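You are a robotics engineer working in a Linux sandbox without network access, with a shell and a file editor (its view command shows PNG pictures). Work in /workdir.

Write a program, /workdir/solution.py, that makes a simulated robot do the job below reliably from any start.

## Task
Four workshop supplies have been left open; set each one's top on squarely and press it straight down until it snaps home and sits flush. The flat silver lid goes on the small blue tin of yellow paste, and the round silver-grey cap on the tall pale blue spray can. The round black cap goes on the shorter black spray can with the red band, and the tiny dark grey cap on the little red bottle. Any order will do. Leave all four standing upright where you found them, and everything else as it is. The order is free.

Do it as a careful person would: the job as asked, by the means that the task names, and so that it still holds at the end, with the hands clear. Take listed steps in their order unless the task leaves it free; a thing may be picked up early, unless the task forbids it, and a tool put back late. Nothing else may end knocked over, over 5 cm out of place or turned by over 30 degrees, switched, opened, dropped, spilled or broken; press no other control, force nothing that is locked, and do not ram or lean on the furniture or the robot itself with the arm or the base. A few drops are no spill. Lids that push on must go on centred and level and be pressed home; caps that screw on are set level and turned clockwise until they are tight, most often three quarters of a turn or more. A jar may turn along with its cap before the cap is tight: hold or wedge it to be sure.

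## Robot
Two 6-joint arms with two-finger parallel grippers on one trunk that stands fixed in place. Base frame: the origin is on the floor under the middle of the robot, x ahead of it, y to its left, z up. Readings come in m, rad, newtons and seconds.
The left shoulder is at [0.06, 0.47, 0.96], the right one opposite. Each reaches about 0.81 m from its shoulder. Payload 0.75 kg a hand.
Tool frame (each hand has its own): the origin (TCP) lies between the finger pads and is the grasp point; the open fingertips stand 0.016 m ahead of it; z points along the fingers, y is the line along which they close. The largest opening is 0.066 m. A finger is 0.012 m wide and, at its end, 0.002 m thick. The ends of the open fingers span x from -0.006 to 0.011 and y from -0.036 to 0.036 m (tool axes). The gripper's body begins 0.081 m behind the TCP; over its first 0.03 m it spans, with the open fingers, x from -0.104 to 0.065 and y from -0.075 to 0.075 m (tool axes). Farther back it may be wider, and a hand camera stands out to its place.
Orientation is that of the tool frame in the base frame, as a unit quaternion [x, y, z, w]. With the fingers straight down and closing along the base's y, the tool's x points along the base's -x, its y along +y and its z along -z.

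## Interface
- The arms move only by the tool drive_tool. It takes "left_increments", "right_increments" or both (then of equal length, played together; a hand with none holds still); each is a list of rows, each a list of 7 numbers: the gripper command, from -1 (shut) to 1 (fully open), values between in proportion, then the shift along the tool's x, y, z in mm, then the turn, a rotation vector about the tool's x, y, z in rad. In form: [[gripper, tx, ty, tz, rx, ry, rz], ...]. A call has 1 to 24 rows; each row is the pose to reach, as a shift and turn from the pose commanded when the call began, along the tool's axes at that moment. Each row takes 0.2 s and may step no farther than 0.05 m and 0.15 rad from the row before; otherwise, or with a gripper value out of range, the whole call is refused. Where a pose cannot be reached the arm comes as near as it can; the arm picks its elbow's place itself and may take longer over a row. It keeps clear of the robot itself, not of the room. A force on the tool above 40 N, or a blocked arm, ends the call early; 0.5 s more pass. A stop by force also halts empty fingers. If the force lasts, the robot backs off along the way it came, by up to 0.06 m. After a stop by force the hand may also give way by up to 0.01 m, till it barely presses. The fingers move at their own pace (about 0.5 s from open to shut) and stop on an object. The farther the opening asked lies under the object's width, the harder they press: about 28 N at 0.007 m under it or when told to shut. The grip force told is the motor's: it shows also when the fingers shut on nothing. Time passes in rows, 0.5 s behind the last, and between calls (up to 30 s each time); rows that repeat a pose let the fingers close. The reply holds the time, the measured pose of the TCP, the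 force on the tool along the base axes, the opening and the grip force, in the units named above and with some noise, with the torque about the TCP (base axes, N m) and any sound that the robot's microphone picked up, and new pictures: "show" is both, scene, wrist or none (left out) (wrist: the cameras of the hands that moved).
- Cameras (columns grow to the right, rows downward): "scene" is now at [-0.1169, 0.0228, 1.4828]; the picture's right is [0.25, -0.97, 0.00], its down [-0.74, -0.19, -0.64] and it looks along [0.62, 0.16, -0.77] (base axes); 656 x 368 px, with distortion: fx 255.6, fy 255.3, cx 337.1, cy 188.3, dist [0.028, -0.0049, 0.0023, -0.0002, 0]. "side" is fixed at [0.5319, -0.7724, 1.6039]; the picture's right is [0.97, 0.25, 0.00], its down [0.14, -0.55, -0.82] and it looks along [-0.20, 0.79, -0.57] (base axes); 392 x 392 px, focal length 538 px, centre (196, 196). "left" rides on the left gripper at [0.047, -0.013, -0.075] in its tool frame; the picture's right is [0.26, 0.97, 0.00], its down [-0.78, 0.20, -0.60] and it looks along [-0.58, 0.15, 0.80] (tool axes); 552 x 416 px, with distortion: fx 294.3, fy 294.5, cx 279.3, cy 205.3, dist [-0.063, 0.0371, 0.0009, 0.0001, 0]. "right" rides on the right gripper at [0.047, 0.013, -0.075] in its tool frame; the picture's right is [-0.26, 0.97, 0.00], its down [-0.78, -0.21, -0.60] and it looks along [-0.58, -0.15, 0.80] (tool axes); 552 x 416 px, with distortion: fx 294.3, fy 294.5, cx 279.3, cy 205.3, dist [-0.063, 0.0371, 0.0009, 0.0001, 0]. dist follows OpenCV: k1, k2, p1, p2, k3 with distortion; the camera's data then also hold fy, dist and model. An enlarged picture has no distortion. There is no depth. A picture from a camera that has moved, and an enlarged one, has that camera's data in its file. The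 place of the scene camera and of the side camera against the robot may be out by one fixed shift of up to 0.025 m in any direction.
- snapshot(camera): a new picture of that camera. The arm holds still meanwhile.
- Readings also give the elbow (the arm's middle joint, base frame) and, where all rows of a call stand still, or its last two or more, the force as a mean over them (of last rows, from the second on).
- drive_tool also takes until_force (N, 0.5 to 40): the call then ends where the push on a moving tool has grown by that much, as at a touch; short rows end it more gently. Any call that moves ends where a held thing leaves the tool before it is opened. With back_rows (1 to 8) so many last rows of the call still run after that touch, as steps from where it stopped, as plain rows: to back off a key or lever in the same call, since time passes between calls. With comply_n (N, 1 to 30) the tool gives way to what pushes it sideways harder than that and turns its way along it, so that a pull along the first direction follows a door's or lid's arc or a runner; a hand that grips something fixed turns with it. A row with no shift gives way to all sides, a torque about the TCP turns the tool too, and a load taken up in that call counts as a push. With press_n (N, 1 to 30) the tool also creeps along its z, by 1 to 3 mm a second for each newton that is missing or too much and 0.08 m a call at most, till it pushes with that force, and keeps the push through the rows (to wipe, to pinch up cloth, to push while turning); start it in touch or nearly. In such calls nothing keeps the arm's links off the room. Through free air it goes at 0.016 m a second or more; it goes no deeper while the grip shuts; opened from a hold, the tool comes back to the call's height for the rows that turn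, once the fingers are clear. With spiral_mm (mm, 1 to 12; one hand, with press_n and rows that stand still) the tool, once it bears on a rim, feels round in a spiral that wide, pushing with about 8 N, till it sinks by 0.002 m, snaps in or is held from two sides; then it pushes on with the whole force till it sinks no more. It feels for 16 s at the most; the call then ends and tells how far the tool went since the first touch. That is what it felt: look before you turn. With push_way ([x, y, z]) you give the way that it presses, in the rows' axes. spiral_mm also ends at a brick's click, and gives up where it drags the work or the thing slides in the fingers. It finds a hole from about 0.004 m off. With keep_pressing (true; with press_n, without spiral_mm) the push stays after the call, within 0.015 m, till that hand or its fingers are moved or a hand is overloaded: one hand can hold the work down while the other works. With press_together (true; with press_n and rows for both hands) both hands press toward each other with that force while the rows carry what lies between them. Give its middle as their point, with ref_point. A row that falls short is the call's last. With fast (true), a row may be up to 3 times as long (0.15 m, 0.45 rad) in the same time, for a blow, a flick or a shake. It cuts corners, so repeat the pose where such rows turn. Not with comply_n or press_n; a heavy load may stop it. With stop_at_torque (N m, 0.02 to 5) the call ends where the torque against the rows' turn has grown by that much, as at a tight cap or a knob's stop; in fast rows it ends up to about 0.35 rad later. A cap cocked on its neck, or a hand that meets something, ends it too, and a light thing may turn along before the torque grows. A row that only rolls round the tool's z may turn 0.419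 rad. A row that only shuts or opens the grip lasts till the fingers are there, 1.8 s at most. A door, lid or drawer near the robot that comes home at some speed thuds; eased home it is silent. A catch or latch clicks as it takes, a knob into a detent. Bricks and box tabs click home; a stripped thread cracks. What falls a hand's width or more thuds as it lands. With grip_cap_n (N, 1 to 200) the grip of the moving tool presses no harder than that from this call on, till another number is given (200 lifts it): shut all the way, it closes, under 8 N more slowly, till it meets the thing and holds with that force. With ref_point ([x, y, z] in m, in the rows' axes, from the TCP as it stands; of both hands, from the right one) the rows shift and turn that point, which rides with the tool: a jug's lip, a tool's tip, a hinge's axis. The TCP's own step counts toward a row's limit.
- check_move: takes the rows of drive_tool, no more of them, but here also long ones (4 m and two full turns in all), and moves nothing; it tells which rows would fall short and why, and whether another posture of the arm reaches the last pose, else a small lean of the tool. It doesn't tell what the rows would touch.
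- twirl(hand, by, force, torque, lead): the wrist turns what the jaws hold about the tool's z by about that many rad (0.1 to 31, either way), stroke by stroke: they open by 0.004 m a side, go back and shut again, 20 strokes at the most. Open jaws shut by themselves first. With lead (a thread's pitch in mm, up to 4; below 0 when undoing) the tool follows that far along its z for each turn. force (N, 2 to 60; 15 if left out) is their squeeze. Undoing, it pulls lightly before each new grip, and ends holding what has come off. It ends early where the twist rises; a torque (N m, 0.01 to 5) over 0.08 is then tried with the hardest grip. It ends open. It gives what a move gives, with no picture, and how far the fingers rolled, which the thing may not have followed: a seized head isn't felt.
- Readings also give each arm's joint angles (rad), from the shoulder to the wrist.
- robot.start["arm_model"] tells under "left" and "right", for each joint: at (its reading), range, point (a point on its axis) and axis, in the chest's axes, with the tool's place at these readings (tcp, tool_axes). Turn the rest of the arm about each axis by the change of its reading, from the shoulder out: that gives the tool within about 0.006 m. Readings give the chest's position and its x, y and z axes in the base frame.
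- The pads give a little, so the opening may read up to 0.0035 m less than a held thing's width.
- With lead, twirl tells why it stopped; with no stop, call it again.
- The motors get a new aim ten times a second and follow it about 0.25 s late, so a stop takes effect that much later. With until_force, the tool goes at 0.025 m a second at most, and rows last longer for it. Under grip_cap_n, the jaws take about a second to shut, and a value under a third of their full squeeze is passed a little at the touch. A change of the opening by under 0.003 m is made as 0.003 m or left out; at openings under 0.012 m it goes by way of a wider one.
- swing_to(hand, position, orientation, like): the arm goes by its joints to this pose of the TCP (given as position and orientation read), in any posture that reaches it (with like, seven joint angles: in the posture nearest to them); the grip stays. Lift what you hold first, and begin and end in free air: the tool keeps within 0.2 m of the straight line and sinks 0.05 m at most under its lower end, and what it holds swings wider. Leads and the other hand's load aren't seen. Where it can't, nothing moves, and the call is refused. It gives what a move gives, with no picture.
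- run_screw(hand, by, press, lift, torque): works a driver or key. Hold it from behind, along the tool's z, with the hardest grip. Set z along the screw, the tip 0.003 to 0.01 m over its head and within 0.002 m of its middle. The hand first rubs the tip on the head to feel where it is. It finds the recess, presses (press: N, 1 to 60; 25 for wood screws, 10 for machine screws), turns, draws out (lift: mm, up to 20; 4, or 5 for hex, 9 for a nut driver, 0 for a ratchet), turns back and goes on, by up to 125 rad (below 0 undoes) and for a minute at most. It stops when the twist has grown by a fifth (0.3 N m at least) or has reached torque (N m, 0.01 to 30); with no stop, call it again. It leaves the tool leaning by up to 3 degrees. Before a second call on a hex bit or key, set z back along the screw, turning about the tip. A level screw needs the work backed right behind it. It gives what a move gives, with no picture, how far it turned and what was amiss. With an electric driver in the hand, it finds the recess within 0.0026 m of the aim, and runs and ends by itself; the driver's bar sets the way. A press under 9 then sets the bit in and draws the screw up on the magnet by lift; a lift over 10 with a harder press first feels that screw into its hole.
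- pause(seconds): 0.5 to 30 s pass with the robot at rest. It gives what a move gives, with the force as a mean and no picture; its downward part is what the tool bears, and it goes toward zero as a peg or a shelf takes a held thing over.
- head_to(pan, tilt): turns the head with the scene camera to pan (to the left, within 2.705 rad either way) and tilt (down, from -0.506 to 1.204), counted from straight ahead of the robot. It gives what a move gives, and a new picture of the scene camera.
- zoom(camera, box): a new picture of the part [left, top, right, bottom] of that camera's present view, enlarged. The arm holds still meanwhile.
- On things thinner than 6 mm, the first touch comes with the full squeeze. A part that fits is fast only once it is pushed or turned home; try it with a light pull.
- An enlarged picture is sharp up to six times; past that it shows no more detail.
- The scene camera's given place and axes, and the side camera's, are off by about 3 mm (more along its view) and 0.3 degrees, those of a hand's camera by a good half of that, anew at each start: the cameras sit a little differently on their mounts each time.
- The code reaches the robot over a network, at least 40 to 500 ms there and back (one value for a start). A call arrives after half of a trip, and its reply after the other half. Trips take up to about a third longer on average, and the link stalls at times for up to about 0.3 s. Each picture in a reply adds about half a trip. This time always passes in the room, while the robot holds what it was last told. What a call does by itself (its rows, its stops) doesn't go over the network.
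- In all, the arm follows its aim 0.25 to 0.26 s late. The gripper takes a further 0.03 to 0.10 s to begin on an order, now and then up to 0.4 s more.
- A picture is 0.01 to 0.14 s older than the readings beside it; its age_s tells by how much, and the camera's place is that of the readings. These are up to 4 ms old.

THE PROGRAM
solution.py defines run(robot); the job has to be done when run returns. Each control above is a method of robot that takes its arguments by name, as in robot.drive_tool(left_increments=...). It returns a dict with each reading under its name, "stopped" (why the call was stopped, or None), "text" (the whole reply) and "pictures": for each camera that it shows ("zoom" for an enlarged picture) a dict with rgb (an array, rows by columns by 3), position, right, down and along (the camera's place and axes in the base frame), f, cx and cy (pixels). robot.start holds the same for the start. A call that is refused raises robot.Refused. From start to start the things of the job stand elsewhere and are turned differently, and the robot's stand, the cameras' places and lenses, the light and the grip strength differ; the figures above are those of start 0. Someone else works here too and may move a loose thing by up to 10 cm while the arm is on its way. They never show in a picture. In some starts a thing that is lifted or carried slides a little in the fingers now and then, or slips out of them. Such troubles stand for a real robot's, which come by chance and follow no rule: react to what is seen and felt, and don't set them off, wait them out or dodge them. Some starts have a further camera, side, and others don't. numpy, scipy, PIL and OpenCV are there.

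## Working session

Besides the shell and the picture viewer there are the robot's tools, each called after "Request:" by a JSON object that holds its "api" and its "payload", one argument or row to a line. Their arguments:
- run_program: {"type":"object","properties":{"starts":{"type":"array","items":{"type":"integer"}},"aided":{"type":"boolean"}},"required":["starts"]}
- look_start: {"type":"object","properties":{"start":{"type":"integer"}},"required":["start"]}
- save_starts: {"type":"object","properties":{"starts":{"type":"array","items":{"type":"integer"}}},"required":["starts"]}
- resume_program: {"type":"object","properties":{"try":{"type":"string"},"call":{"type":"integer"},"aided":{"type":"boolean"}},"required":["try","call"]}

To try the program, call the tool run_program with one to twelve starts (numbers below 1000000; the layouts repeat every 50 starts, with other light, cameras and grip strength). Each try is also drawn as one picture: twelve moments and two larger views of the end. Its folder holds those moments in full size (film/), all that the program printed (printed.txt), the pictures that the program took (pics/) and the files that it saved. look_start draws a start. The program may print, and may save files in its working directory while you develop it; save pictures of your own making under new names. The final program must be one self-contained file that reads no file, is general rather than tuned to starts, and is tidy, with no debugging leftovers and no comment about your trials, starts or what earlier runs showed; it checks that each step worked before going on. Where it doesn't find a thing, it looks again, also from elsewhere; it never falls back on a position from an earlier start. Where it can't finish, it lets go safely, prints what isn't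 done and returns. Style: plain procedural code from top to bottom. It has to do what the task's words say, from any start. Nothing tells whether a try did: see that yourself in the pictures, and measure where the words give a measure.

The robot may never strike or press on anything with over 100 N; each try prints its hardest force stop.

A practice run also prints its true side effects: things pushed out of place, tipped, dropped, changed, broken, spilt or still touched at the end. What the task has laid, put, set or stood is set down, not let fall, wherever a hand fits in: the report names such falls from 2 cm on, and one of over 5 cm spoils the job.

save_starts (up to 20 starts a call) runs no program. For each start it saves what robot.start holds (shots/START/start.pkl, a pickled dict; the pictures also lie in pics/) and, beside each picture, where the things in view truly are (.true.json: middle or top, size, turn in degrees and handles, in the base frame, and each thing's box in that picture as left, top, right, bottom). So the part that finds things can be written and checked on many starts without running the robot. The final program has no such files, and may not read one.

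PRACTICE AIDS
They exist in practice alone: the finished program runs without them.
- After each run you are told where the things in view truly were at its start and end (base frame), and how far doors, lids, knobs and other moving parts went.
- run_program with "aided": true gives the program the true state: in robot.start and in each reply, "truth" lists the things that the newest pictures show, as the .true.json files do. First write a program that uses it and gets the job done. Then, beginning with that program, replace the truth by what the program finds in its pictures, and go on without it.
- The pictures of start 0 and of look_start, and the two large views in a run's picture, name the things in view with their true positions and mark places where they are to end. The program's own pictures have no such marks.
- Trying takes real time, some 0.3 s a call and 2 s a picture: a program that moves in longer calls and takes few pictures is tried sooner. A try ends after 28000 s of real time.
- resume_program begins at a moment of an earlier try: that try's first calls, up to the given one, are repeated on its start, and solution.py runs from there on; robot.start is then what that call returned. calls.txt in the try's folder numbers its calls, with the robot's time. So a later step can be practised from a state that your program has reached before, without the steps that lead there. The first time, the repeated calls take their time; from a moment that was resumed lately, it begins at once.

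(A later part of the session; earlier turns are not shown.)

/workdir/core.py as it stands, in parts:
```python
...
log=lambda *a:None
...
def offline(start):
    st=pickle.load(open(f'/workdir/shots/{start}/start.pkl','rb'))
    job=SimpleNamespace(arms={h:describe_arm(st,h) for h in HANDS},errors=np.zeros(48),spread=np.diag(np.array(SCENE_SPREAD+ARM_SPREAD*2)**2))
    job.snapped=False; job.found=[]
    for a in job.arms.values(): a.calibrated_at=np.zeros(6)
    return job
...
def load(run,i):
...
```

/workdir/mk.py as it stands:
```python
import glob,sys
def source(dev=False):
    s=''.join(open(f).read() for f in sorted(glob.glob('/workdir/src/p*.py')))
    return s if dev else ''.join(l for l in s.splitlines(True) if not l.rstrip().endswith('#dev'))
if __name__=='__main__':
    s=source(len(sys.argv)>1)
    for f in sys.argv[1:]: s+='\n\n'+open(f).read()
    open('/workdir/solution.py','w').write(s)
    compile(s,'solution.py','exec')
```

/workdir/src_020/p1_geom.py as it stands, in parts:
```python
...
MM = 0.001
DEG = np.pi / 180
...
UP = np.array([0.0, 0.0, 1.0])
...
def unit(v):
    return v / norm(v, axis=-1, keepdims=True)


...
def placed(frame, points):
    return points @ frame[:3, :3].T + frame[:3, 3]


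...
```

Request:
{"api": "resume_program", "payload": {
  "try": "025_start112",
  "call": 308,
  "aided": true
}}

```text
start 112: the program ran to its end; ended at 496 s after 2 calls; force stops 0; side effects: activator spray/cap is still touched; picture: runs/027_start112/film.png
truly, at the start (base frame, m): flux tin middle [0.42, -0.334, 0.908], turned -2.0 degrees; zinc spray can middle [0.561, -0.12, 0.988], turned -114.0 degrees; glue activator can middle [0.558, 0.114, 0.972], turned 147.0 degrees; threadlock bottle middle [0.457, 0.201, 0.925], turned 160.0 degrees; zinc spray can cap middle [0.4, -0.084, 0.919], turned -90.0 degrees; threadlock cap middle [0.4, 0.146, 0.907], turned -90.0 degrees; glue activator can cap middle [0.4, 0.036, 0.919], turned -90.0 degrees; zinc spray can button middle [0.561, -0.12, 1.086], slid to -0.0 (shut 0.0, open 0.003); flux tin lid middle [0.4, -0.204, 0.902], turned -90.0 degrees; glue activator can button middle [0.558, 0.114, 1.053], slid to -0.0 (shut 0.0, open 0.003)
truly, at the end (base frame, m): flux tin middle [0.42, -0.334, 0.908], turned -2.0 degrees; zinc spray can middle [0.561, -0.12, 0.988], turned -114.0 degrees; glue activator can middle [0.559, 0.113, 0.972], turned 148.0 degrees; threadlock bottle middle [0.456, 0.2, 0.925], turned 160.0 degrees; glue activator can cap middle [0.561, 0.113, 1.059], turned -1.0 degrees; threadlock cap middle [0.456, 0.2, 0.947], turned -98.0 degrees; steel bracket middle [0.68, 0.086, 0.917], turned -90.0 degrees; zinc spray can button middle [0.561, -0.12, 1.086], slid to -0.0 (shut 0.0, open 0.003); plywood sign middle [0.67, -0.04, 0.904], turned -90.0 degrees; zinc spray can cap middle [0.4, -0.084, 0.919], turned -90.0 degrees; sanding block middle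 [0.83, 0.17, 0.915], turned -85.0 degrees; flux tin lid middle [0.42, -0.334, 0.92], turned -2.0 degrees; sponge middle [0.8, 0.33, 0.916]; parts bin middle [0.9, -0.03, 0.962], turned -90.0 degrees; mug middle [0.96, 0.16, 0.947], turned -60.0 degrees; guide rail middle [0.63, 0.5, 0.907], turned -90.0 degrees
truly, parts that move: zinc spray can button slides from 0 (shut) to 3 (open) mm: -0 at the start, -0 to -0 on the way, -0 at the end; glue activator can button slides from 0 (shut) to 3 (open) mm: -0 at the start, -0 to -0 on the way, -0 at the end
{'black can': ([0.559, 0.113, 0.972], 1, 148.0), 'black cap': ([0.561, 0.113, 1.059], 1, -1.0)}
{'black can': ([0.559, 0.113, 0.972], 1, 148.0), 'black cap': ([0.561, 0.113, 1.059], 1, -1.0)}
[0.5529, 0.1113, 1.0816] 0.0446
```

Request:
{"api": "resume_program", "payload": {
  "try": "025_start112",
  "call": 309,
  "aided": true
}}

```text
start 112: the program ran to its end; ended at 498 s after 2 calls; force stops 0; side effects: activator spray/cap is still touched; picture: runs/028_start112/film.png
truly, at the start (base frame, m): flux tin middle [0.42, -0.334, 0.908], turned -2.0 degrees; zinc spray can middle [0.561, -0.12, 0.988], turned -114.0 degrees; glue activator can middle [0.558, 0.114, 0.972], turned 147.0 degrees; threadlock bottle middle [0.457, 0.201, 0.925], turned 160.0 degrees; zinc spray can cap middle [0.4, -0.084, 0.919], turned -90.0 degrees; threadlock cap middle [0.4, 0.146, 0.907], turned -90.0 degrees; glue activator can cap middle [0.4, 0.036, 0.919], turned -90.0 degrees; zinc spray can button middle [0.561, -0.12, 1.086], slid to -0.0 (shut 0.0, open 0.003); flux tin lid middle [0.4, -0.204, 0.902], turned -90.0 degrees; glue activator can button middle [0.558, 0.114, 1.053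], slid to -0.0 (shut 0.0, open 0.003)
truly, at the end (base frame, m): flux tin middle [0.42, -0.334, 0.908], turned -2.0 degrees; zinc spray can middle [0.561, -0.12, 0.988], turned -114.0 degrees; glue activator can middle [0.555, 0.107, 0.972], turned 147.0 degrees; threadlock bottle middle [0.456, 0.2, 0.925], turned 160.0 degrees; glue activator can cap middle [0.555, 0.108, 1.059], turned -2.0 degrees; threadlock cap middle [0.456, 0.2, 0.947], turned -98.0 degrees; steel bracket middle [0.68, 0.086, 0.917], turned -90.0 degrees; zinc spray can button middle [0.561, -0.12, 1.086], slid to -0.0 (shut 0.0, open 0.003); plywood sign middle [0.67, -0.04, 0.904], turned -90.0 degrees; zinc spray can cap middle [0.4, -0.084, 0.919], turned -90.0 degrees; sanding block middle [0.83, 0.17, 0.915], turned -85.0 degrees; flux tin lid middle [0.42, -0.334, 0.92], turned -2.0 degrees; sponge middle [0.8, 0.33, 0.916]; parts bin middle [0.9, -0.03, 0.962], turned -90.0 degrees; mug middle [0.96, 0.16, 0.947], turned -60.0 degrees; top side bench drawer middle [0.603, 0.346, 0.721], slid to -0.0 (shut 0.0, open 0.42)
truly, parts that move: zinc spray can button slides from 0 (shut) to 3 (open) mm: -0 at the start, -0 to -0 on the way, -0 at the end; glue activator can button slides from 0 (shut) to 3 (open) mm: -0 at the start, -0 to -0 on the way, -0 at the end; top side bench drawer slides from 0 (shut) to 420 (open) mm: -0 at the start, -0 to -0 on the way, -0 at the end
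{'black can': ([0.555, 0.107, 0.972], 1, 147.0), 'black cap': ([0.556, 0.108, 1.059], 1, -2.0)}
{'black can': ([0.555, 0.107, 0.972], 1, 147.0), 'black cap': ([0.556, 0.108, 1.059], 1, -2.0)}
[0.5525, 0.1111, 1.0803] 0.0598
```

```bash
cd /workdir && sed -n '75,96p' runs/025_start112/log.txt | cut -c1-250
```

```text
 held 31 0 0.69 0.69 slip [ 0.2 -0.1 -0.5 -0.  -0.1 -0. ] base 0.81 [ 0.2  0.  -0.1 -0.  -0.   0. ] REL [ -1.4   1.5 145.6  -0.    0.4   0. ] sw [-1.9 -0.6] gap 44.6 black cap:[ 559  114 1064] t0 y0.0 black can:[558 114 972] t0 y147.0
   step [ -0.1  -0.9 143.7   0.8   0.3   0. ] F [-8.6  6.  -2.4] lead [-4.3  6.7 -5.9 12.2 -6.8 -6.3] gap 44.6
   step [  0.6  -0.9 141.7   0.7   0.3   0. ] F [ 8.5 -6.1 10.9] lead [-4.   5.7  2.   8.7  0.7 -4.5] gap 44.6
   step [ -1.    0.6 142.3   0.5   0.3   0. ] F [ 19.  -15.1   6.7] lead [ -3.9 -33.5   8.1   7.2 -10.8  -4.4] gap 44.6
   step [ -0.7   0.2 141.9   0.2   0.5   0. ] F [ 19.4 -14.1   7.5] lead [ -3.8 -30.1   6.2   7.3 -12.   -4.8] gap 44.6
   step [  0.1  -0.6 142.1  -0.1   0.9   0. ] F [ 18.3 -14.3   7.3] lead [ -4.1 -29.1   8.9   9.3 -12.9  -4.3] gap 44.6
   step [  0.1  -0.5 142.1  -0.3   1.    0. ] F [ 17.5 -13.1   8.4] lead [ -3.7 -25.7   4.8   7.5  -4.8  -3.7] gap 44.6
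   step [ -0.2  -0.2 142.   -0.5   1.1   0. ] F [ 18.1 -13.4   7.6] lead [ -4.5 -21.6   1.6  10.1  -2.4  -6. ] gap 44.6
   step [ -0.3  -0.2 142.1  -0.5   1.1   0. ] F [14.4 -9.9  6.6] lead [ -4.4 -21.3   7.9  10.  -11.9  -5.9] gap 44.6
   step [  0.2  -0.7 141.6  -0.1   0.9   0. ] F [-14.6   9.5  -0.9] lead [ -3.8  24.3 -11.7   8.    8.3  -1.4] gap 44.6
   step [  0.5  -0.7 141.5  -0.2   0.7   0. ] F [-11.4   8.3   1.8] lead [-4.7 24.7 -9.3 11.6  9.3 -4. ] gap 44.6
   step [ -0.1  -0.1 141.3   0.    0.3   0. ] F [-14.4  12.   -1. ] lead [-4.1 23.8 -2.8  9.4  1.8 -4.1] gap 44.6
   step [  0.1  -0.2 141.3  -0.1   0.3   0. ] F [-10.9   8.6   2.8] lead [-3.2 26.8 -4.6  5.7  4.9 -2.5] gap 44.6
   step [  0.4  -0.4 141.3  -0.1   0.3   0. ] F [-7.   6.4  7.3] lead [-3.2 27.7 -2.3  5.7  4.1 -2.6] gap 44.6
   step [  0.   -0.3 141.2   0.    0.2   0. ] F [-15.   10.1   1.1] lead [-3.2 29.  -1.1  6.1  4.3 -2. ] gap 44.6
   step [  0.   -0.4 141.2   0.1   0.3   0. ] F [-8.5  6.3  7.3] lead [-4.1 30.   1.6 10.1  1.8 -4.4] gap 44.6
   step [  0.3  -0.6 141.1   0.1   0.3   0. ] F [-13.7   8.7   3.3] lead [-3.5 31.9  0.2  7.8  7.7 -0.9] gap 44.6
   step [  0.3  -0.7 140.9   0.3   0.2   0. ] F [-13.2  11.1   3.1] lead [-4.2 29.7  7.3 10.7  4.1 -4.1] gap 44.6
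   EVENT 493.30 snap None
   step [  0.4  -0.3 140.2   0.3  -0.    0. ] F [ 4.8 -3.9 15.9] lead [-3.7 29.1  8.9  7.3  6.2 -4.5] gap 44.6
 end 32 True black cap:[ 552  104 1058] t0 y-3.0 black can:[552 104 972] t0 y146.0
FOUND 33 blaap:0.25 ^:0.74 ^:0.74 | lidid:0.65 ^:0.82 ^:0.82 | tinap:0.55 ^:0.84 ^:0.84 | bluan:0.70 :0.70 | silap:0.82 :0.82 |
```

```bash
cd /workdir && sed -n '68,72p' runs/025_start112/log.txt | cut -c1-250; ls runs/028_start112 runs/028_start112/pics runs/027_start112/pics; python -c "
from PIL import Image
import glob
fs=[sorted(glob.glob('runs/%s_start112/pics/*left*.png'%r))[-1] for r in ('027','028')]+['runs/025_start112/d032.jpg']
ims=[Image.open(f).convert('RGB').resize((552,416)) for f in fs]
o=Image.new('RGB',(552*3,416))
for i,m in enumerate(ims): o.paste(m,(552*i,0))
o.save('v/a.png'); print(fs)"
```

```text
 held 27 1 0.79 0.79 slip [ 0.1 -0.1 -0.1  0.1 -0.   0. ] base REL [-157.8  -77.    26.5   -0.8    0.9    0. ] sw [-3.2  0.6] gap 44.2 black cap:[400  36 945] t1 y-90.0 black can:[558 114 972] t0 y147.0
 setting c0.0 h325 r0
 route 2.28 n199 legs3
 held 28 0 0.63 0.66 slip [ 0.2  0.1 -0.2 -0.1  0.1  0. ] base 0.58 [-2.3  0.3 -0.1  0.  -0.   0. ] REL [  2.9  -1.7 175.6  -0.1   0.5   0. ] sw [-3.1  0.2] gap 44.2 black cap:[ 562  111 1094] t1 y0.0 black can:[558 114 972] t0 y147.0
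 head | [554.5 112.1 899.9]
runs/027_start112/pics:
349_left.json
349_left.png
350_scene.json
350_scene.png

runs/028_start112:
calls.txt
film
film.png
log.txt
moves.txt
pics
printed.txt
solution.py

runs/028_start112/pics:
350_left.json
350_left.png
351_scene.json
351_scene.png
['runs/027_start112/pics/349_left.png', 'runs/028_start112/pics/350_left.png', 'runs/025_start112/d032.jpg']
```

View /workdir/v/a.png

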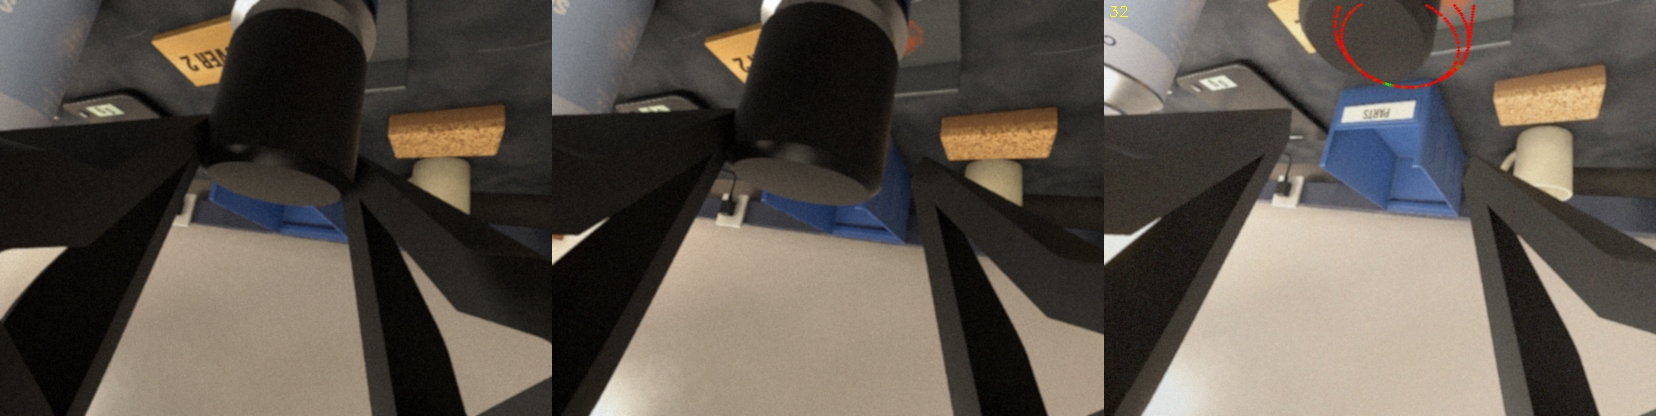

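```bash
cd /workdir && cat t43.py; python t43.py 025 2>&1 | cut -c1-200 | tail -60; cat core.py
```

```text
import glob,re,sys,numpy as np
np.set_printoptions(precision=1,suppress=True,linewidth=200)
rows=[]
for d in sorted(sum([glob.glob('runs/'+a+'*') for a in sys.argv[1:]],[])):
    cur=None
    for l in open(d+'/log.txt'):
        if l.startswith('=='):
            cur=None
            if ('black' in l or 'silver' in l) and ' set ' in l: cur=[int(re.search(r' p *(-?\d+)',l).group(1)),d[5:8]+'_'+d.split('start')[1],l.split()[1][:3],[],0,0]; rows.append(cur)
        if cur and l.startswith(' held'):
            m=re.search(r'held (\d+) (\d).* base (\d\.\d+) .*REL \[([^\]]*)\].*ca[p]?:\[([^\]]*)\].*can:\[([^\]]*)\]',l)
            if m:
                rel,c,b=(np.array(m.group(k).split(),float) for k in (4,5,6))
                e=np.r_[c[:2]-b[:2],c[2]-919]-rel[:3]; cur[3].append('%s/%s %s'%(m.group(2),m.group(3)[1:],e.round().astype(int)))
        if cur and l.startswith('   step'): cur[4]+=1
for r in sorted(rows): 
    if r[3]: print('p%2d %-7s %s n%2d'%(r[0],r[1],r[2],r[4]),r[3][0].ljust(18),r[3][min(3,len(r[3])-1)])
p27 025_121 bla n14 1/.84 [ 2 -1  0]   1/.82 [ 2 -1 -1]
p30 025_116 bla n 7 1/.77 [ 2 -1  0]   1/.77 [2 0 0]
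p33 025_126 bla n17 1/.72 [ 1 -1  0]   1/.87 [ 1 -1 -1]
p36 025_121 sil n16 1/.67 [ 2 -2  0]   1/.74 [ 1 -1 -1]
p39 025_125 bla n20 1/.77 [ 1  0 -1]   1/.82 [ 2 -1 -1]
p39 025_127 bla n11 0/.65 [1 0 0]      1/.77 [ 3 -1 -1]
p39 025_128 bla n15 1/.78 [1 0 0]      1/.84 [ 1 -2 -1]
p39 025_129 bla n10 1/.72 [ 1 -2  0]   1/.84 [ 1 -2 -1]
p42 025_112 bla n18 0/.58 [ 1 -1 -1]   0/.81 [ 2 -2 -1]
p42 025_118 bla n10 0/.80 [ 2  0 -1]   0/.84 [ 2 -1 -1]
p45 025_112 sil n17 1/.62 [ 1  1 -1]   1/.56 [ 1  1 -1]
p45 025_119 bla n21 0/.67 [ 0 -1  1]   0/.72 [ 1 -1 -1]
p45 025_129 sil n20 1/.47 [0 0 0]      1/.75 [1 1 0]
p48 025_113 bla n22 0/.79 [ 1 -1  0]   1/.79 [ 1 -1  0]
p51 025_126 sil n16 1/.54 [1 0 0]      1/.60 [ 3  1 -1]
p54 025_114 bla n30 0/.53 [ 6 -2 -3]   0/.54 [ 8 -1 -3]
p54 025_116 sil n20 0/.58 [ 1 -1 -1]   0/.51 [ 2 -2  0]
p57 025_113 sil n13 0/.52 [0 0 0]      0/.47 [2 1 0]
p57 025_119 sil n17 0/.55 [1 0 0]      0/.44 [3 2 0]
p57 025_127 sil n16 0/.69 [ 1  0 -1]   0/.00 [ 3 -1 -1]
p60 025_118 sil n19 0/.61 [ 2 -1  0]   0/.41 [ 5 -3 -1]
p60 025_128 sil n10 0/.60 [ 2  1 -1]   0/.58 [ 4  1 -1]
p69 025_125 sil n33 0/.00 [ 4 -2  0]   0/.00 [ 6 -3  1]
import mk,pickle,json,time,glob,sys
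log=lambda *a:None
mmdeg=lambda d:np.r_[d[:3]/MM,d[3:]/DEG]
exec(compile(mk.source(),'core_src','exec'))
np.set_printoptions(precision=2,suppress=True,linewidth=170)
def offline(start):
    st=pickle.load(open(f'/workdir/shots/{start}/start.pkl','rb'))
    job=SimpleNamespace(arms={h:describe_arm(st,h) for h in HANDS},errors=np.zeros(48),spread=np.diag(np.array(SCENE_SPREAD+ARM_SPREAD*2)**2))
    job.snapped=False; job.found=[]
    for a in job.arms.values(): a.calibrated_at=np.zeros(6)
    return job
def fix(p,**kw): return dict(p,cx=p['cx']-.5,cy=p['cy']-.5,**kw)
def load(run,i):
    d=sorted(glob.glob('/workdir/runs/'+run+'*'))[0]; r=pickle.load(open(d+'/d%03d.pkl'%i,'rb'))
    job=offline(int(d.split('start')[1])%50); job.errors=r['errors']; job.things=describe_things()
    for n,t in job.things.items():
        t.frame=r['frames'][n]; t.in_hand=r['in_hand'][n]; t.swell=r.get('swell',{}).get(n,np.zeros(2)); t.level=r.get('level',{}).get(n,0.)
    p=dict(r['picture']); p['arm']=job.arms[p['arm']] if p['arm'] else None
    if 'mounts' in r:
        for h,m in r['mounts'].items(): job.arms[h].mount=m
    if p['arm'] and 'read' not in p: p['read']=given_camera(p)@inv(p['arm'].mount)
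    return job,p,r
```

```bash
cd /workdir && awk '/^== silver/{f=1} f' runs/025_start125/log.txt | cut -c1-270 | head -60
```

```text
== silver cap set l  0 p 69 r  0 h  15 c 2.9 t 445
 route 0.94 n12 legs2
 look 34 1 0.94 [-0.   0.1 -0.1 -0.   0.1 -0. ] [448.5  14.6 900. ] silver ca:[450  13 919] t0 y-90.0
 look 35 0 0.79 [ 0.2 -0.1  0.2  0.1 -0.1 -0. ] [448.7  14.5 900.2] silver ca:[450  13 919] t0 y-90.0
 look 36 0 0.71 [-0.4 -0.3  0.1 -0.1  0.1  0. ] [448.3  14.2 900.3] silver ca:[450  13 919] t0 y-90.0
 off [-1.4 -0.7 -0.5  0.6 -0.2 -0.6] F [ 1.4 -4.1  4.6]
 held 37 0 0.77 0.77 slip [ 0.8 -0.4 -1.6  0.1  0.4  0.1] base REL [-203.6  -55.2    0.2    0.4    0.1    0. ] sw [-5.3 -0.1] gap 46.8 silver ca:[450  13 919] t0 y-90.0 blue can:[650  67 988] t0 y-30.0
 held 38 1 0.78 0.78 slip [-0.1  0.  -0.1 -0.1 -0.2 -0. ] base REL [-204.1  -55.5   25.3    0.2    0.5    0. ] sw [-5.4 -0.7] gap 46.8 silver ca:[449  13 944] t0 y-90.0 blue can:[650  67 988] t0 y-30.0
 setting c0.4 h325 r0
 route 3.08 n62 legs4
 held 39 0 0.55 0.84 slip [ 6.1  0.2  0.4 -0.2  1.6  0.7] base 0.00 [0.  0.  0.2 0.  0.  0. ] REL [  0.4   2.6 203.2   0.7  -1.1   0. ] sw [-2.7 -1.7] gap 48.1 silver ca:[ 654   68 1122] t2 y-138.0 blue can:[650  67 988] t0 y-30.0
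 head | [649.9  69.1 899.8]
 held 40 0 0.57 0.78 slip [ 7.3 -0.  -1.1 -0.   1.1  0.5] base 0.00 [0.  0.  0.2 0.  0.  0. ] REL [ -2.6   1.1 195.2   0.1  -0.7   0. ] sw [-4.5 -0.1] gap 47.3 silver ca:[ 652   66 1115] t1 y-141.0 blue can:[650  67 988] t0 y-30.0
 held 41 0 0.81 0.81 slip [ 0.   0.1 -0.1 -0.1 -0.   0.1] base 0.00 [0.  0.  0.2 0.  0.  0. ] REL [ -0.1   0.1 189.6   0.5  -0.1   0. ] sw [-4.5 -0.1] gap 47.3 silver ca:[ 655   65 1109] t0 y-142.0 blue can:[650  67 988] t0 y-30.0
 held 42 0 0.80 0.80 slip [ 0.6 -0.2 -1.3  0.   0.6 -0. ] base 0.00 [0.  0.  0.2 0.  0.  0. ] REL [ -1.1   0.7 178.2   1.2  -0.6   0. ] sw [-5.6 -0.1] gap 46.7 silver ca:[ 655   65 1098] t0 y-142.0 blue can:[650  67 988] t0 y-30.0
   step [ -1.1   0.7 178.2   1.2  -0.6   0. ] F [-19.6  11.2  -6.2] lead [ 1.   1.6 -0.5  6.1 -6.3 -1.4] gap 46.7
   step [ -0.3   0.7 177.4  -0.2   0.4   0. ] F [ 22.3 -12.1   3.7] lead [ -4.1 -38.1  -3.5  12.3   0.8  -7.2] gap 46.7
   step [  0.    0.3 178.2  -0.6   0.4   0. ] F [ 25.3 -13.8   4.3] lead [ -4.  -37.4   4.6   0.3 -10.8   2. ] gap 46.7
   step [ -0.1  -0.2 177.2  -0.6   0.4   0. ] F [ 24.7 -13.2   4.3] lead [ -3.9 -37.6   3.9   1.8  -5.7   0.1] gap 46.7
   step [ -0.1  -0.3 177.2  -0.8   0.6   0. ] F [ 24.6 -15.    5.4] lead [ -4.2 -35.4   0.2  10.3   3.3  -8.4] gap 46.7
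   step [ -0.8  -0.6 176.9  -1.    0.7   0. ] F [14.4 -8.7  1. ] lead [ -3.9 -32.   -5.8  19.1  11.7 -16.8] gap 46.7
   step [ -0.8  -0.7 176.4   0.2  -0.2   0. ] F [-20.6  13.   -4.3] lead [ -3.5  12.4  -6.8  30.2   5.3 -26.2] gap 46.7
   step [ -0.3  -0.4 176.3   0.5  -0.3   0. ] F [-19.8  12.1  -2.2] lead [-0.1 10.8  2.3  3.3 -3.9  4. ] gap 46.7
   step [  0.5  -0.7 175.9   0.2   0.    0. ] F [ 6.8 -6.4 11. ] lead [ 5.3 10.  11.6 -9.5  6.7 18.3] gap 46.7
   step [  0.6  -0.7 175.8   0.3   0.1   0. ] F [10.9 -8.8 13. ] lead [ 4.8  9.8 11.4  1.9 14.8  8.3] gap 46.7
   step [ -0.   -0.1 175.2   0.8  -0.    0. ] F [ 2.7 -2.7  7.1] lead [ 4.1  9.4 15.3  1.  11.4 11.6] gap 46.8
   step [ -0.5   0.4 171.3   0.9  -0.2   0. ] F [13.9 -9.4 12.9] lead [ 3.9 11.1  4.6  4.8 19.8  5.6] gap 46.8
   step [ -0.4   0.5 171.2   0.9  -0.2   0. ] F [ 3.6 -3.  10.1] lead [ 3.6 11.   7.4  5.7 20.   4.7] gap 46.8
   step [ -1.2   1.1 171.2   1.2  -0.5   0. ] F [-4.1  2.9  5.2] lead [ 3.6 11.2 15.4  2.1  7.2  7.7] gap 46.8
   step [  0.1  -0.  171.1   0.6  -0.1   0. ] F [11.5 -8.4 12.7] lead [ 2.9 10.6 18.7  6.7  1.5  6.5] gap 46.8
   step [  1.1   0.  170.8   0.2   0.2   0. ] F [ 17.6 -12.5  16. ] lead [ 2.9 10.8 15.5  2.6 15.3 11.1] gap 46.8
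   step [  0.6   0.2 170.7   0.5   0.2   0. ] F [10.9 -6.9 11.7] lead [ 2.  11.4 16.5  4.5 24.4  6. ] gap 46.8
   step [ -0.6   0.2 170.6   0.6  -0.1   0. ] F [ 7.1 -4.   9.4] lead [-1.9 13.9 17.5  1.6 20.2  5.7] gap 46.8
   step [ -1.1   0.4 171.1   0.6  -0.1   0. ] F [ 19.7 -10.2  17. ] lead [-1.7 16.3 18.   1.  20.3  6.3] gap 46.8
   step [ -0.3  -0.2 171.    0.2   0.2   0. ] F [13.1 -7.3 15.9] lead [-1.2 16.2 24.3 -7.9  6.2 15.9] gap 46.8
   step [ -0.3  -0.6 171.    0.1   0.4   0. ] F [12.3 -6.6 15.9] lead [-0.9 16.6 27.1 -5.2  5.4 15.2] gap 46.8
   step [ -0.2  -1.3 170.7  -0.1   0.6   0. ] F [16.8 -9.5 17.8] lead [-1.3 17.1 24.5  9.8 15.2  1.5] gap 46.8
   step [  0.2  -0.2 170.7  -0.5  -0.1   0. ] F [12.2 -6.5 13.9] lead [ 0.5 18.1 26.8 -3.2 14.5 16.5] gap 46.8
   step [ -0.7   0.3 170.6  -0.5  -0.    0. ] F [12.3 -7.6 17.2] lead [ 0.7 23.4 19.4 -2.5 21.1 15.3] gap 46.8
   step [ -0.8   0.2 170.6  -0.5  -0.    0. ] F [ 6.9 -4.4 15.4] lead [ 1.  27.6 19.1 -3.4 14.1 16.3] gap 46.8
   step [ -0.9   0.1 170.6  -0.5  -0.    0. ] F [-2.   1.9 11.7] lead [ 1.3 31.9 18.9 -4.3  6.6 17.2] gap 46.8
   step [  0.5  -0.3 170.4  -0.8   0.1   0. ] F [-4.2  4.  12.1] lead [ 1.  33.  20.2 -5.4  6.  17.9] gap 46.8
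   step [  1.2  -0.7 170.4  -1.1   0.3   0. ] F [ 3.7 -1.1 15.4] lead [  1.7  33.5  19.7 -11.8  12.9  24.5] gap 46.8
   step [  0.5  -1.3 170.1  -1.    0.2   0. ] F [ 8.5 -5.8 18.4] lead [ 1.3 33.7 19.8  5.4 24.1  6.4] gap 46.8
   step [  0.2  -0.2 170.2  -0.7  -0.    0. ] F [-3.2  1.2 12.1] lead [ 5.7 34.6 22.6  4.6 22.2  6. ] gap 46.8
 held 43 0 0.43 0.85 slip [ 1.  -0.6 -6.9  0.  11.2 -0.9] base 0.00 [0.  0.  0.2 0.  0.  0. ] REL [ -5.4   3.1 180.7   9.7  -5.9   0. ] sw [-5.3 -0.2] gap 46.8 silver ca:[ 653   66 1100] t11 y-141.0 blue can:[649  68 988] t0 y-30.0
   step [  5.7  11.2 173.8   1.1  -0.9   0. ] F [ 2.  -0.2  2.1] lead [    3.      7.     10.5 -8682.1     8.8  8692.2] gap 46.8
   step [  0.1   1.3 176.1   0.7   0.    0. ] F [-0.9 -0.4  4. ] lead [    0.7     9.7    34.9 -9268.2    27.   9285.7] gap 46.8
   EVENT 629.30 snap None
   step [ -1.    1.  173.3   0.4  -0.5   0. ] F [ 4.9 -3.   1. ] lead [   -2.5    12.6    32.9 -9494.4    36.   9508.3] gap 46.8
 end 44 True silver ca:[ 641   63 1091] t0 y-143.0 blue can:[641  63 988] t0 y-32.0
FOUND 45 silap:0.36 ^:0.00 ^:0.20 !| blaap:0.31 ^:0.75 ^:0.75 | lidid:0.67 ^:0.91 ^:0.91 | tinap:0.60 ^:0.85 ^:0.85 |
END [True, True, True, True] 650.10 87.32
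```

```bash
cd /workdir && awk '/^== black/{f=1} f' runs/025_start114/log.txt | grep -v step | cut -c1-270 | head -24;  awk '/^== silver/{f=1} f' runs/025_start118/log.txt | grep -v step | cut -c1-270 | head -24
```

```text
== black cap set l  0 p 54 r  0 h-125 c 0.4 t 262
 route 0.76 n4 legs2
 look 23 1 0.86 [ 0.1  0.2  0.2  0.  -0.   0. ] [451.7 105.3 900.7] black cap:[450  99 919] t0 y-90.0
 look 24 1 0.87 [-0.  -0.3 -0.2 -0.1  0.1 -0. ] [451.7 105.  900.5] black cap:[450  99 919] t0 y-90.0
 look 25 1 0.86 [-0.1 -0.1 -0.4 -0.   0.  -0. ] [451.6 104.9 900.1] black cap:[450  99 919] t0 y-90.0
 off [-0.3  0.2  0.1  0.7  0.5 -0.8] F [-21.4   8.4  -0.4]
 held 26 0 0.83 0.83 slip [ 0.2  0.2 -0.6  0.1 -0.  -0.3] base REL [-199.9  -63.1    0.3    0.3   -0.     0. ] sw [-3.  0.] gap 44.2 black cap:[450  99 919] t0 y-90.0 black can:[650 162 972] t0 y-158.0
 held 27 1 0.86 0.86 slip [ 0.2 -0.  -0.2  0.1 -0.   0. ] base REL [-200.3  -62.7   25.3    0.1    0.1    0. ] sw [-3.1  0.4] gap 44.2 black cap:[449  99 944] t0 y-90.0 black can:[650 162 972] t0 y-158.0
 setting c0.0 h335 r0
 route 2.24 n213 legs5
 held 28 0 0.85 0.85 slip [ 0.2 -0.1 -0.4  0.   0.2 -0. ] base 0.53 [ 2.4 -1.7  0.2 -0.   0.  -0. ] REL [ -3.2   1.3 176.2  -0.1  -0.2   0. ] sw [-1.5 -0.5] gap 44.8 black cap:[ 653  161 1092] t0 y10.0 black can:[650 162 972] t0 y-158.0
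 head | [651.6 168.5 899.9]
 held 29 0 0.85 0.85 slip [-0.2 -0.   0.4  0.1 -0.  -0. ] base 0.46 [ 2.3 -2.1  0.1 -0.   0.  -0. ] REL [ -2.7   1.5 168.8  -0.4   0.8   0. ] sw [-0.4 -0.3] gap 45.4 black cap:[ 653  162 1084] t1 y10.0 black can:[650 162 972] t0 y-158.0
 held 30 0 0.90 0.90 slip [ 0.  -0.   0.1  0.   0.   0. ] base 0.51 [-0.7  0.6  0.1  0.   0.  -0. ] REL [  0.4  -0.7 158.3   0.8  -0.1   0. ] sw [-0.4 -0.2] gap 45.4 black cap:[ 656  160 1074] t1 y10.0 black can:[650 162 972] t0 y-158.0
 held 31 0 0.82 0.82 slip [ 1.2  0.  -1.4 -0.1  3.2 -0. ] base 0.54 [ 1.   0.7 -0.1 -0.  -0.   0. ] REL [ -2.7   0.1 145.8   3.1  -1.7   0. ] sw [-1.4 -1.2] gap 44.8 black cap:[ 655  161 1062] t3 y10.0 black can:[650 162 972] t0 y-158.0
FOUND 32 lidid:0.67 ^:0.87 ^:0.87 | tinap:0.59 ^:0.87 ^:0.87 | bluan:0.66 :0.66 | blaan:0.33 :0.33 !| silap:0.79 :0.79 |
 held 33 0 0.14 0.84 slip [ 2.  -0.5 -9.9  0.3 19.4 -1. ] base REL [ -8.8   6.  140.1  21.3  -9.7   0. ] sw [-1.8 -1.4] gap 44.5 black cap:[ 655  163 1054] t24 y10.0 black can:[647 166 973] t2 y-152.0
 setting c0.3 h10 r0
 route 3.04 n88 legs2
 held 34 0 0.87 0.87 slip [-0.   0.1 -0.3 -0.1  1.   0.1] base 0.00 [ 0.  0. -0. -0. -0.  0.] REL [ -0.6   0.4 180.1   0.2   0.3   0. ] sw [-2.1 -1.2] gap 44.5 black cap:[ 657  164 1097] t0 y43.0 black can:[649 163 972] t0 y-138.0
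 head !| [654.2 167.7 900. ]
TROUBLE the black can does not show 421.30 [0.0445, 0.0557]
FOUND 35 lidid:0.67 ^:0.88 ^:0.88 | tinap:0.59 ^:0.89 ^:0.89 | bluan:0.66 :0.66 | blaan:0.26 :0.26 !| silap:0.79 :0.79 |
 held 36 0 0.88 0.88 slip [-0.  -0.  -0.1 -0.  -0.   0. ] base REL [ -2.2   0.3 191.4  -0.1   0.8   0. ] sw [-2.  -1.3] gap 44.5 black cap:[ 656  164 1108] t1 y43.0 black can:[649 163 972] t0 y-138.0
== silver cap set l  0 p 60 r  0 h  30 c 1.2 t 446
 route 0.83 n6 legs2
 look 34 1 0.79 [-0.   0.  -0.1  0.   0.  -0. ] [448.5  79.5 899.7] silver ca:[450  79 919] t0 y-90.0
 look 35 1 0.86 [-0.2 -0.2  0.3  0.  -0.1  0. ] [448.3  79.3 899.9] silver ca:[450  79 919] t0 y-90.0
 look 36 1 0.74 [-0.2 -0.3  0.2  0.   0.  -0. ] [448.1  79.  900.1] silver ca:[450  79 919] t0 y-90.0
 off [-0.2  0.1  0.1  0.  -0.3  0.2] F [-0.2 -1.3  5.1]
 held 37 0 0.79 0.79 slip [ 0.5 -0.1 -1.1  0.  -0.1 -0.2] base REL [-128.3   54.6    0.2   -0.2    0.1    0. ] sw [-5.6 -0.1] gap 46.7 silver ca:[450  80 919] t0 y-90.0 blue can:[576  24 988] t0 y17.0
 held 38 1 0.84 0.84 slip [-0.2  0.1  0.  -0.1 -0.3  0. ] base REL [-128.6   54.4   26.1   -0.1   -0.     0. ] sw [-5.6 -0.6] gap 46.7 silver ca:[450  79 945] t0 y-90.0 blue can:[576  24 988] t0 y17.0
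 setting c0.3 h320 r0
 route 2.80 n125 legs4
 held 39 0 0.80 0.80 slip [ 0.1 -0.  -0.1 -0.1  0.1 -0.1] base 0.61 [-0.3  0.3  0.  -0.   0.1  0. ] REL [  0.4   1.  207.3   0.2   0.1   0. ] sw [-2.1 -1.7] gap 48.3 silver ca:[ 578   24 1126] t0 y-160.0 blue can:[576  24 988] t0 y17.0
 head | [575.4  24.  899.8]
 held 40 0 0.83 0.83 slip [ 0.  -0.  -0.  -0.1  0.  -0.1] base 0.79 [ 0.3 -0.1 -0.1 -0.   0.   0. ] REL [  1.1   1.  203.5  -1.   -0.2   0. ] sw [-2.1 -1.7] gap 48.3 silver ca:[ 579   23 1121] t1 y-160.0 blue can:[576  24 988] t0 y17.0
 held 41 0 0.79 0.79 slip [ 0.   0.  -0.  -0.1  0.  -0.1] base 0.66 [ 0.3  0.  -0.   0.  -0.  -0. ] REL [ -0.5  -0.3 188.4   0.    0.6   0. ] sw [-2.1 -1.7] gap 48.3 silver ca:[ 578   22 1107] t0 y-161.0 blue can:[576  24 988] t0 y17.0
 held 42 0 0.82 0.82 slip [ 0.6  0.  -1.2 -0.2  1.7  0.1] base 0.41 [ 1.1  0.   0.2  0.   0.  -0. ] REL [ -2.7   0.8 178.3   0.9  -1.7   0. ] sw [-2.9 -2.2] gap 47.8 silver ca:[ 578   22 1096] t2 y-161.0 blue can:[576  24 988] t0 y17.0
   EVENT 566.10 snap None
 end 43 True silver ca:[ 577   24 1091] t0 y-161.0 blue can:[577  24 988] t0 y16.0
FOUND 44 silap:0.28 ^:0.85 ^:0.85 | blaap:0.32 ^:0.72 ^:0.72 | lidid:0.68 ^:0.91 ^:0.91 | tinap:0.00 ^:0.58 ^:0.58 |
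END [True, True, True, True] 583.20 86.83
```

```bash
cd /workdir && cat > t44.py <<'E'
from core import *
import re
H={'tin':8.4,'blue can':88.3,'black can':72,'bottle':25,'silver cap':19,'black cap':19,'lid':2.3,'tiny cap':7}
rows=[];heads=[]
arms=offline(0).arms
for d in sorted(sum([glob.glob('runs/'+a+'*') for a in sys.argv[1:]],[])):
    cal={}
    for l in open(d+'/log.txt'):
        m=re.match(r' held (\d+) (\d) (\S+) (\S+)',l)
        if m: cal[int(m.group(1))]=(int(m.group(2)),float(m.group(4)))
    first=None; offs=[]
    for f in sorted(glob.glob(d+'/d*.pkl')):
        r=pickle.load(open(f,'rb')); i=int(f[-7:-4]); T=r['truth']; p=r['picture']
        if not T: continue
        if first is None: first={n:np.array(T[n]['centre']) for n in H if n in T}
        # offset of the believed frame, from things that have not been touched
        still=[n for n in first if r['frames'][n] is not None and n in('silver cap','black cap','lid','tiny cap','tin','bottle') and abs(r['frames'][n][2,3]-.9)<.003 and norm(r['frames'][n][:2,3]-first[n][:2])<.025 and n not in r['names'][:1]*(p['arm'] is not None)]
        if len(still)<2: continue
        off=np.mean([r['frames'][n][:2,3]-first[n][:2] for n in still],0)
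        if i in cal and r['names'][0] in('silver cap','black cap') and r['names'][0] in T:
            n=r['names'][0]; arm=arms[p['arm']]; fr=r['frames'][n]; c=placed(fr,UP*.019)
            e=(np.array(T[n]['centre'])-c+np.r_[off,0])/MM
            tz=p['read'][:3,2]; hd=unit(tz[:2]); pitch=np.arccos(-tz[2])/DEG
            rad=unit(c[:2]-arm.shoulder[:2])
            b='blue can' if n[0]=='s' else 'black can'
            eb=(first[b][:2]-r['frames'][b][:2,3]+off)/MM if b in first else np.zeros(2)
            rows.append((d[5:8]+'_'+d.split('start')[1],i,n[:3],p['arm'][0],cal[i][0],pitch,p['q'][2]-arm.bend,p['q'][4],c[2],e[:2]@hd,np.cross(hd,e[:2]),e[2],e[:2]@rad,eb@hd,p['gap']/MM))
pickle.dump(rows,open('v/rows.pkl','wb'))
last=None
for r in rows:
    if r[8]>1.03 and r[5]>44 and (last is None or last[0]!=r[0] or last[2]!=r[2]):
        print('%-8s %2d %s %s c%d p%2.0f el%.2f wr%.2f z%.3f  al%5.1f si%5.1f z%5.1f rad%5.1f  base al%5.1f gap%.1f'%r); last=r
A=np.array([r[4:] for r in rows]); sil=np.array([r[2]=='sil' for r in rows])
for nm,k in(('sil',sil),('bla',~sil)):
  for hi in(0,1):
    for c in (0,1):
        s=k&((A[:,4]>1.03)==hi)&(A[:,0]==c)
        if s.sum(): print(nm,'high' if hi else 'low','cal',c,s.sum(),'mean',A[s][:,[5,6,7,9]].mean(0),'sd',A[s][:,[5,6,7,9]].std(0))
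E
python t44.py 021 024 025 018 2>&1 | tail -60
```

```text
/workdir/t44.py:27: DeprecationWarning: Arrays of 2-dimensional vectors are deprecated. Use arrays of 3-dimensional vectors instead. (deprecated in NumPy 2.0)
  rows.append((d[5:8]+'_'+d.split('start')[1],i,n[:3],p['arm'][0],cal[i][0],pitch,p['q'][2]-arm.bend,p['q'][4],c[2],e[:2]@hd,np.cross(hd,e[:2]),e[2],e[:2]@rad,eb@hd,p['gap']/MM))
018_17   31 bla l c0 p47 el0.81 wr0.87 z1.091  al -0.8 si -0.8 z  0.3 rad -0.8  base al -1.6 gap45.6
018_17   43 sil r c0 p61 el0.50 wr0.76 z1.126  al  1.3 si  2.0 z  0.6 rad  1.3  base al  1.1 gap48.5
018_20   31 bla l c0 p56 el0.67 wr0.72 z1.092  al  0.2 si  0.1 z -0.2 rad  0.2  base al -1.8 gap45.5
018_20   43 sil r c0 p69 el0.43 wr0.61 z1.127  al -0.9 si  1.1 z -0.1 rad -0.9  base al -2.8 gap47.6
018_22   45 sil r c0 p60 el0.45 wr0.79 z1.124  al  2.2 si  0.7 z -0.4 rad  2.2  base al  1.1 gap48.8
018_5    64 sil r c1 p46 el0.69 wr1.02 z1.128  al  2.5 si -0.1 z  0.2 rad  2.5  base al  2.3 gap46.4
018_61   43 sil l c0 p58 el0.57 wr0.77 z1.123  al  0.7 si -0.7 z -0.8 rad  0.7  base al -0.6 gap48.8
018_65   58 sil l c0 p61 el0.60 wr0.72 z1.132  al  1.0 si  1.1 z -1.0 rad  1.0  base al  0.4 gap48.8
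018_73   31 bla r c0 p52 el0.61 wr1.04 z1.095  al  0.9 si  1.2 z  1.2 rad  1.4  base al  1.2 gap44.3
021_4    28 bla l c0 p54 el0.80 wr0.73 z1.093  al  1.3 si -3.3 z  0.5 rad  1.1  base al  0.2 gap44.2
021_4    39 sil r c0 p55 el0.58 wr0.85 z1.126  al -0.2 si  0.7 z  0.6 rad -0.2  base al -1.3 gap46.9
021_5    46 sil r c1 p47 el0.74 wr0.99 z1.129  al  2.1 si  0.2 z  0.2 rad  2.1  base al  1.3 gap46.4
021_54   28 bla l c1 p51 el0.71 wr0.84 z1.093  al  0.8 si -2.4 z  1.2 rad  0.7  base al -0.1 gap44.2
021_54   39 sil r c0 p54 el0.60 wr0.86 z1.126  al -1.0 si  0.8 z  0.6 rad -1.0  base al -1.4 gap46.8
021_65   70 sil l c0 p61 el0.63 wr0.69 z1.127  al  0.3 si  2.4 z  0.3 rad  0.1  base al -2.4 gap47.4
021_72   41 sil r c0 p60 el0.39 wr0.83 z1.128  al  3.0 si  0.6 z  0.2 rad  2.9  base al  3.3 gap47.3
024_102  63 sil l c0 p53 el1.04 wr0.74 z1.127  al -1.1 si -1.3 z -0.5 rad -1.1  base al-13.7 gap47.0
024_103  45 bla l c1 p46 el0.78 wr0.93 z1.092  al  0.6 si  0.6 z -0.5 rad  0.6  base al -1.5 gap45.5
024_103  56 sil r c1 p49 el0.69 wr0.95 z1.131  al  0.1 si  1.8 z  0.0 rad  0.2  base al  0.0 gap46.9
024_107  47 bla r c0 p63 el0.69 wr0.59 z1.094  al  0.4 si  2.0 z  0.1 rad  0.2  base al -5.6 gap44.5
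024_107  61 sil r c1 p47 el0.69 wr1.00 z1.126  al  0.4 si  1.1 z -0.8 rad  0.5  base al -0.3 gap48.9
025_112  39 sil r c1 p47 el0.74 wr1.00 z1.127  al  1.5 si  1.0 z -1.0 rad  1.4  base al  0.0 gap48.7
025_113  50 bla l c0 p47 el0.72 wr0.91 z1.092  al  0.2 si -0.2 z  0.4 rad  0.3  base al -0.9 gap45.2
025_113  61 sil r c0 p58 el0.59 wr0.79 z1.127  al  0.4 si  0.9 z  0.4 rad  0.4  base al  0.1 gap46.9
025_114  28 bla l c0 p54 el0.74 wr0.74 z1.095  al  4.4 si -0.2 z -3.3 rad  4.4  base al -2.2 gap44.8
025_116  39 sil l c0 p52 el0.67 wr0.87 z1.126  al  1.8 si -0.2 z -1.0 rad  1.8  base al -0.1 gap48.2
025_118  39 sil l c0 p59 el0.65 wr0.71 z1.126  al -0.0 si -1.6 z -0.2 rad -0.0  base al -1.7 gap48.3
025_119  28 bla l c0 p47 el0.73 wr0.94 z1.093  al  2.5 si -1.4 z  1.2 rad  2.3  base al  1.7 gap44.2
025_119  39 sil r c0 p57 el0.75 wr0.74 z1.127  al  1.6 si -0.4 z  0.0 rad  1.6  base al  0.6 gap46.8
025_125  39 sil l c0 p71 el0.64 wr0.47 z1.122  al  2.0 si -0.8 z  0.0 rad  2.0  base al -1.5 gap48.1
025_126  39 sil r c1 p50 el0.74 wr0.91 z1.129  al  0.8 si -0.4 z -0.1 rad  0.8  base al  0.4 gap46.6
025_127  45 sil l c0 p55 el0.55 wr0.87 z1.123  al  1.7 si -0.3 z -0.6 rad  1.7  base al  1.2 gap49.0
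025_128  38 sil r c0 p58 el0.59 wr0.76 z1.125  al  0.2 si -1.0 z -0.6 rad  0.1  base al -2.0 gap48.3
025_129  39 sil r c1 p47 el0.74 wr0.99 z1.126  al  2.0 si  0.3 z  0.2 rad  2.0  base al  1.4 gap46.9
sil low cal 0 10 mean [ 1.02  0.18 -0.02 -1.56] sd [1.03 0.75 0.45 1.06]
sil low cal 1 46 mean [ 1.   -0.11 -0.07 -1.96] sd [1.12 0.83 0.35 2.81]
sil high cal 0 76 mean [ 0.9   0.21 -0.17 -1.01] sd [1.46 1.22 0.51 2.05]
sil high cal 1 47 mean [ 1.44  0.21 -0.43  0.18] sd [0.95 0.78 0.45 0.89]
bla low cal 0 3 mean [ 1.25 -0.39  0.03 20.37] sd [ 1.62  0.81  0.43 27.03]
bla low cal 1 55 mean [ 1.3   0.07 -0.09  2.99] sd [ 0.77  0.91  0.35 13.07]
bla high cal 0 98 mean [ 3.77 -0.14 -1.12  0.03] sd [2.72 0.94 1.24 1.42]
bla high cal 1 80 mean [ 1.12 -0.22 -0.35  0.22] sd [1.09 0.62 0.48 5.54]
```

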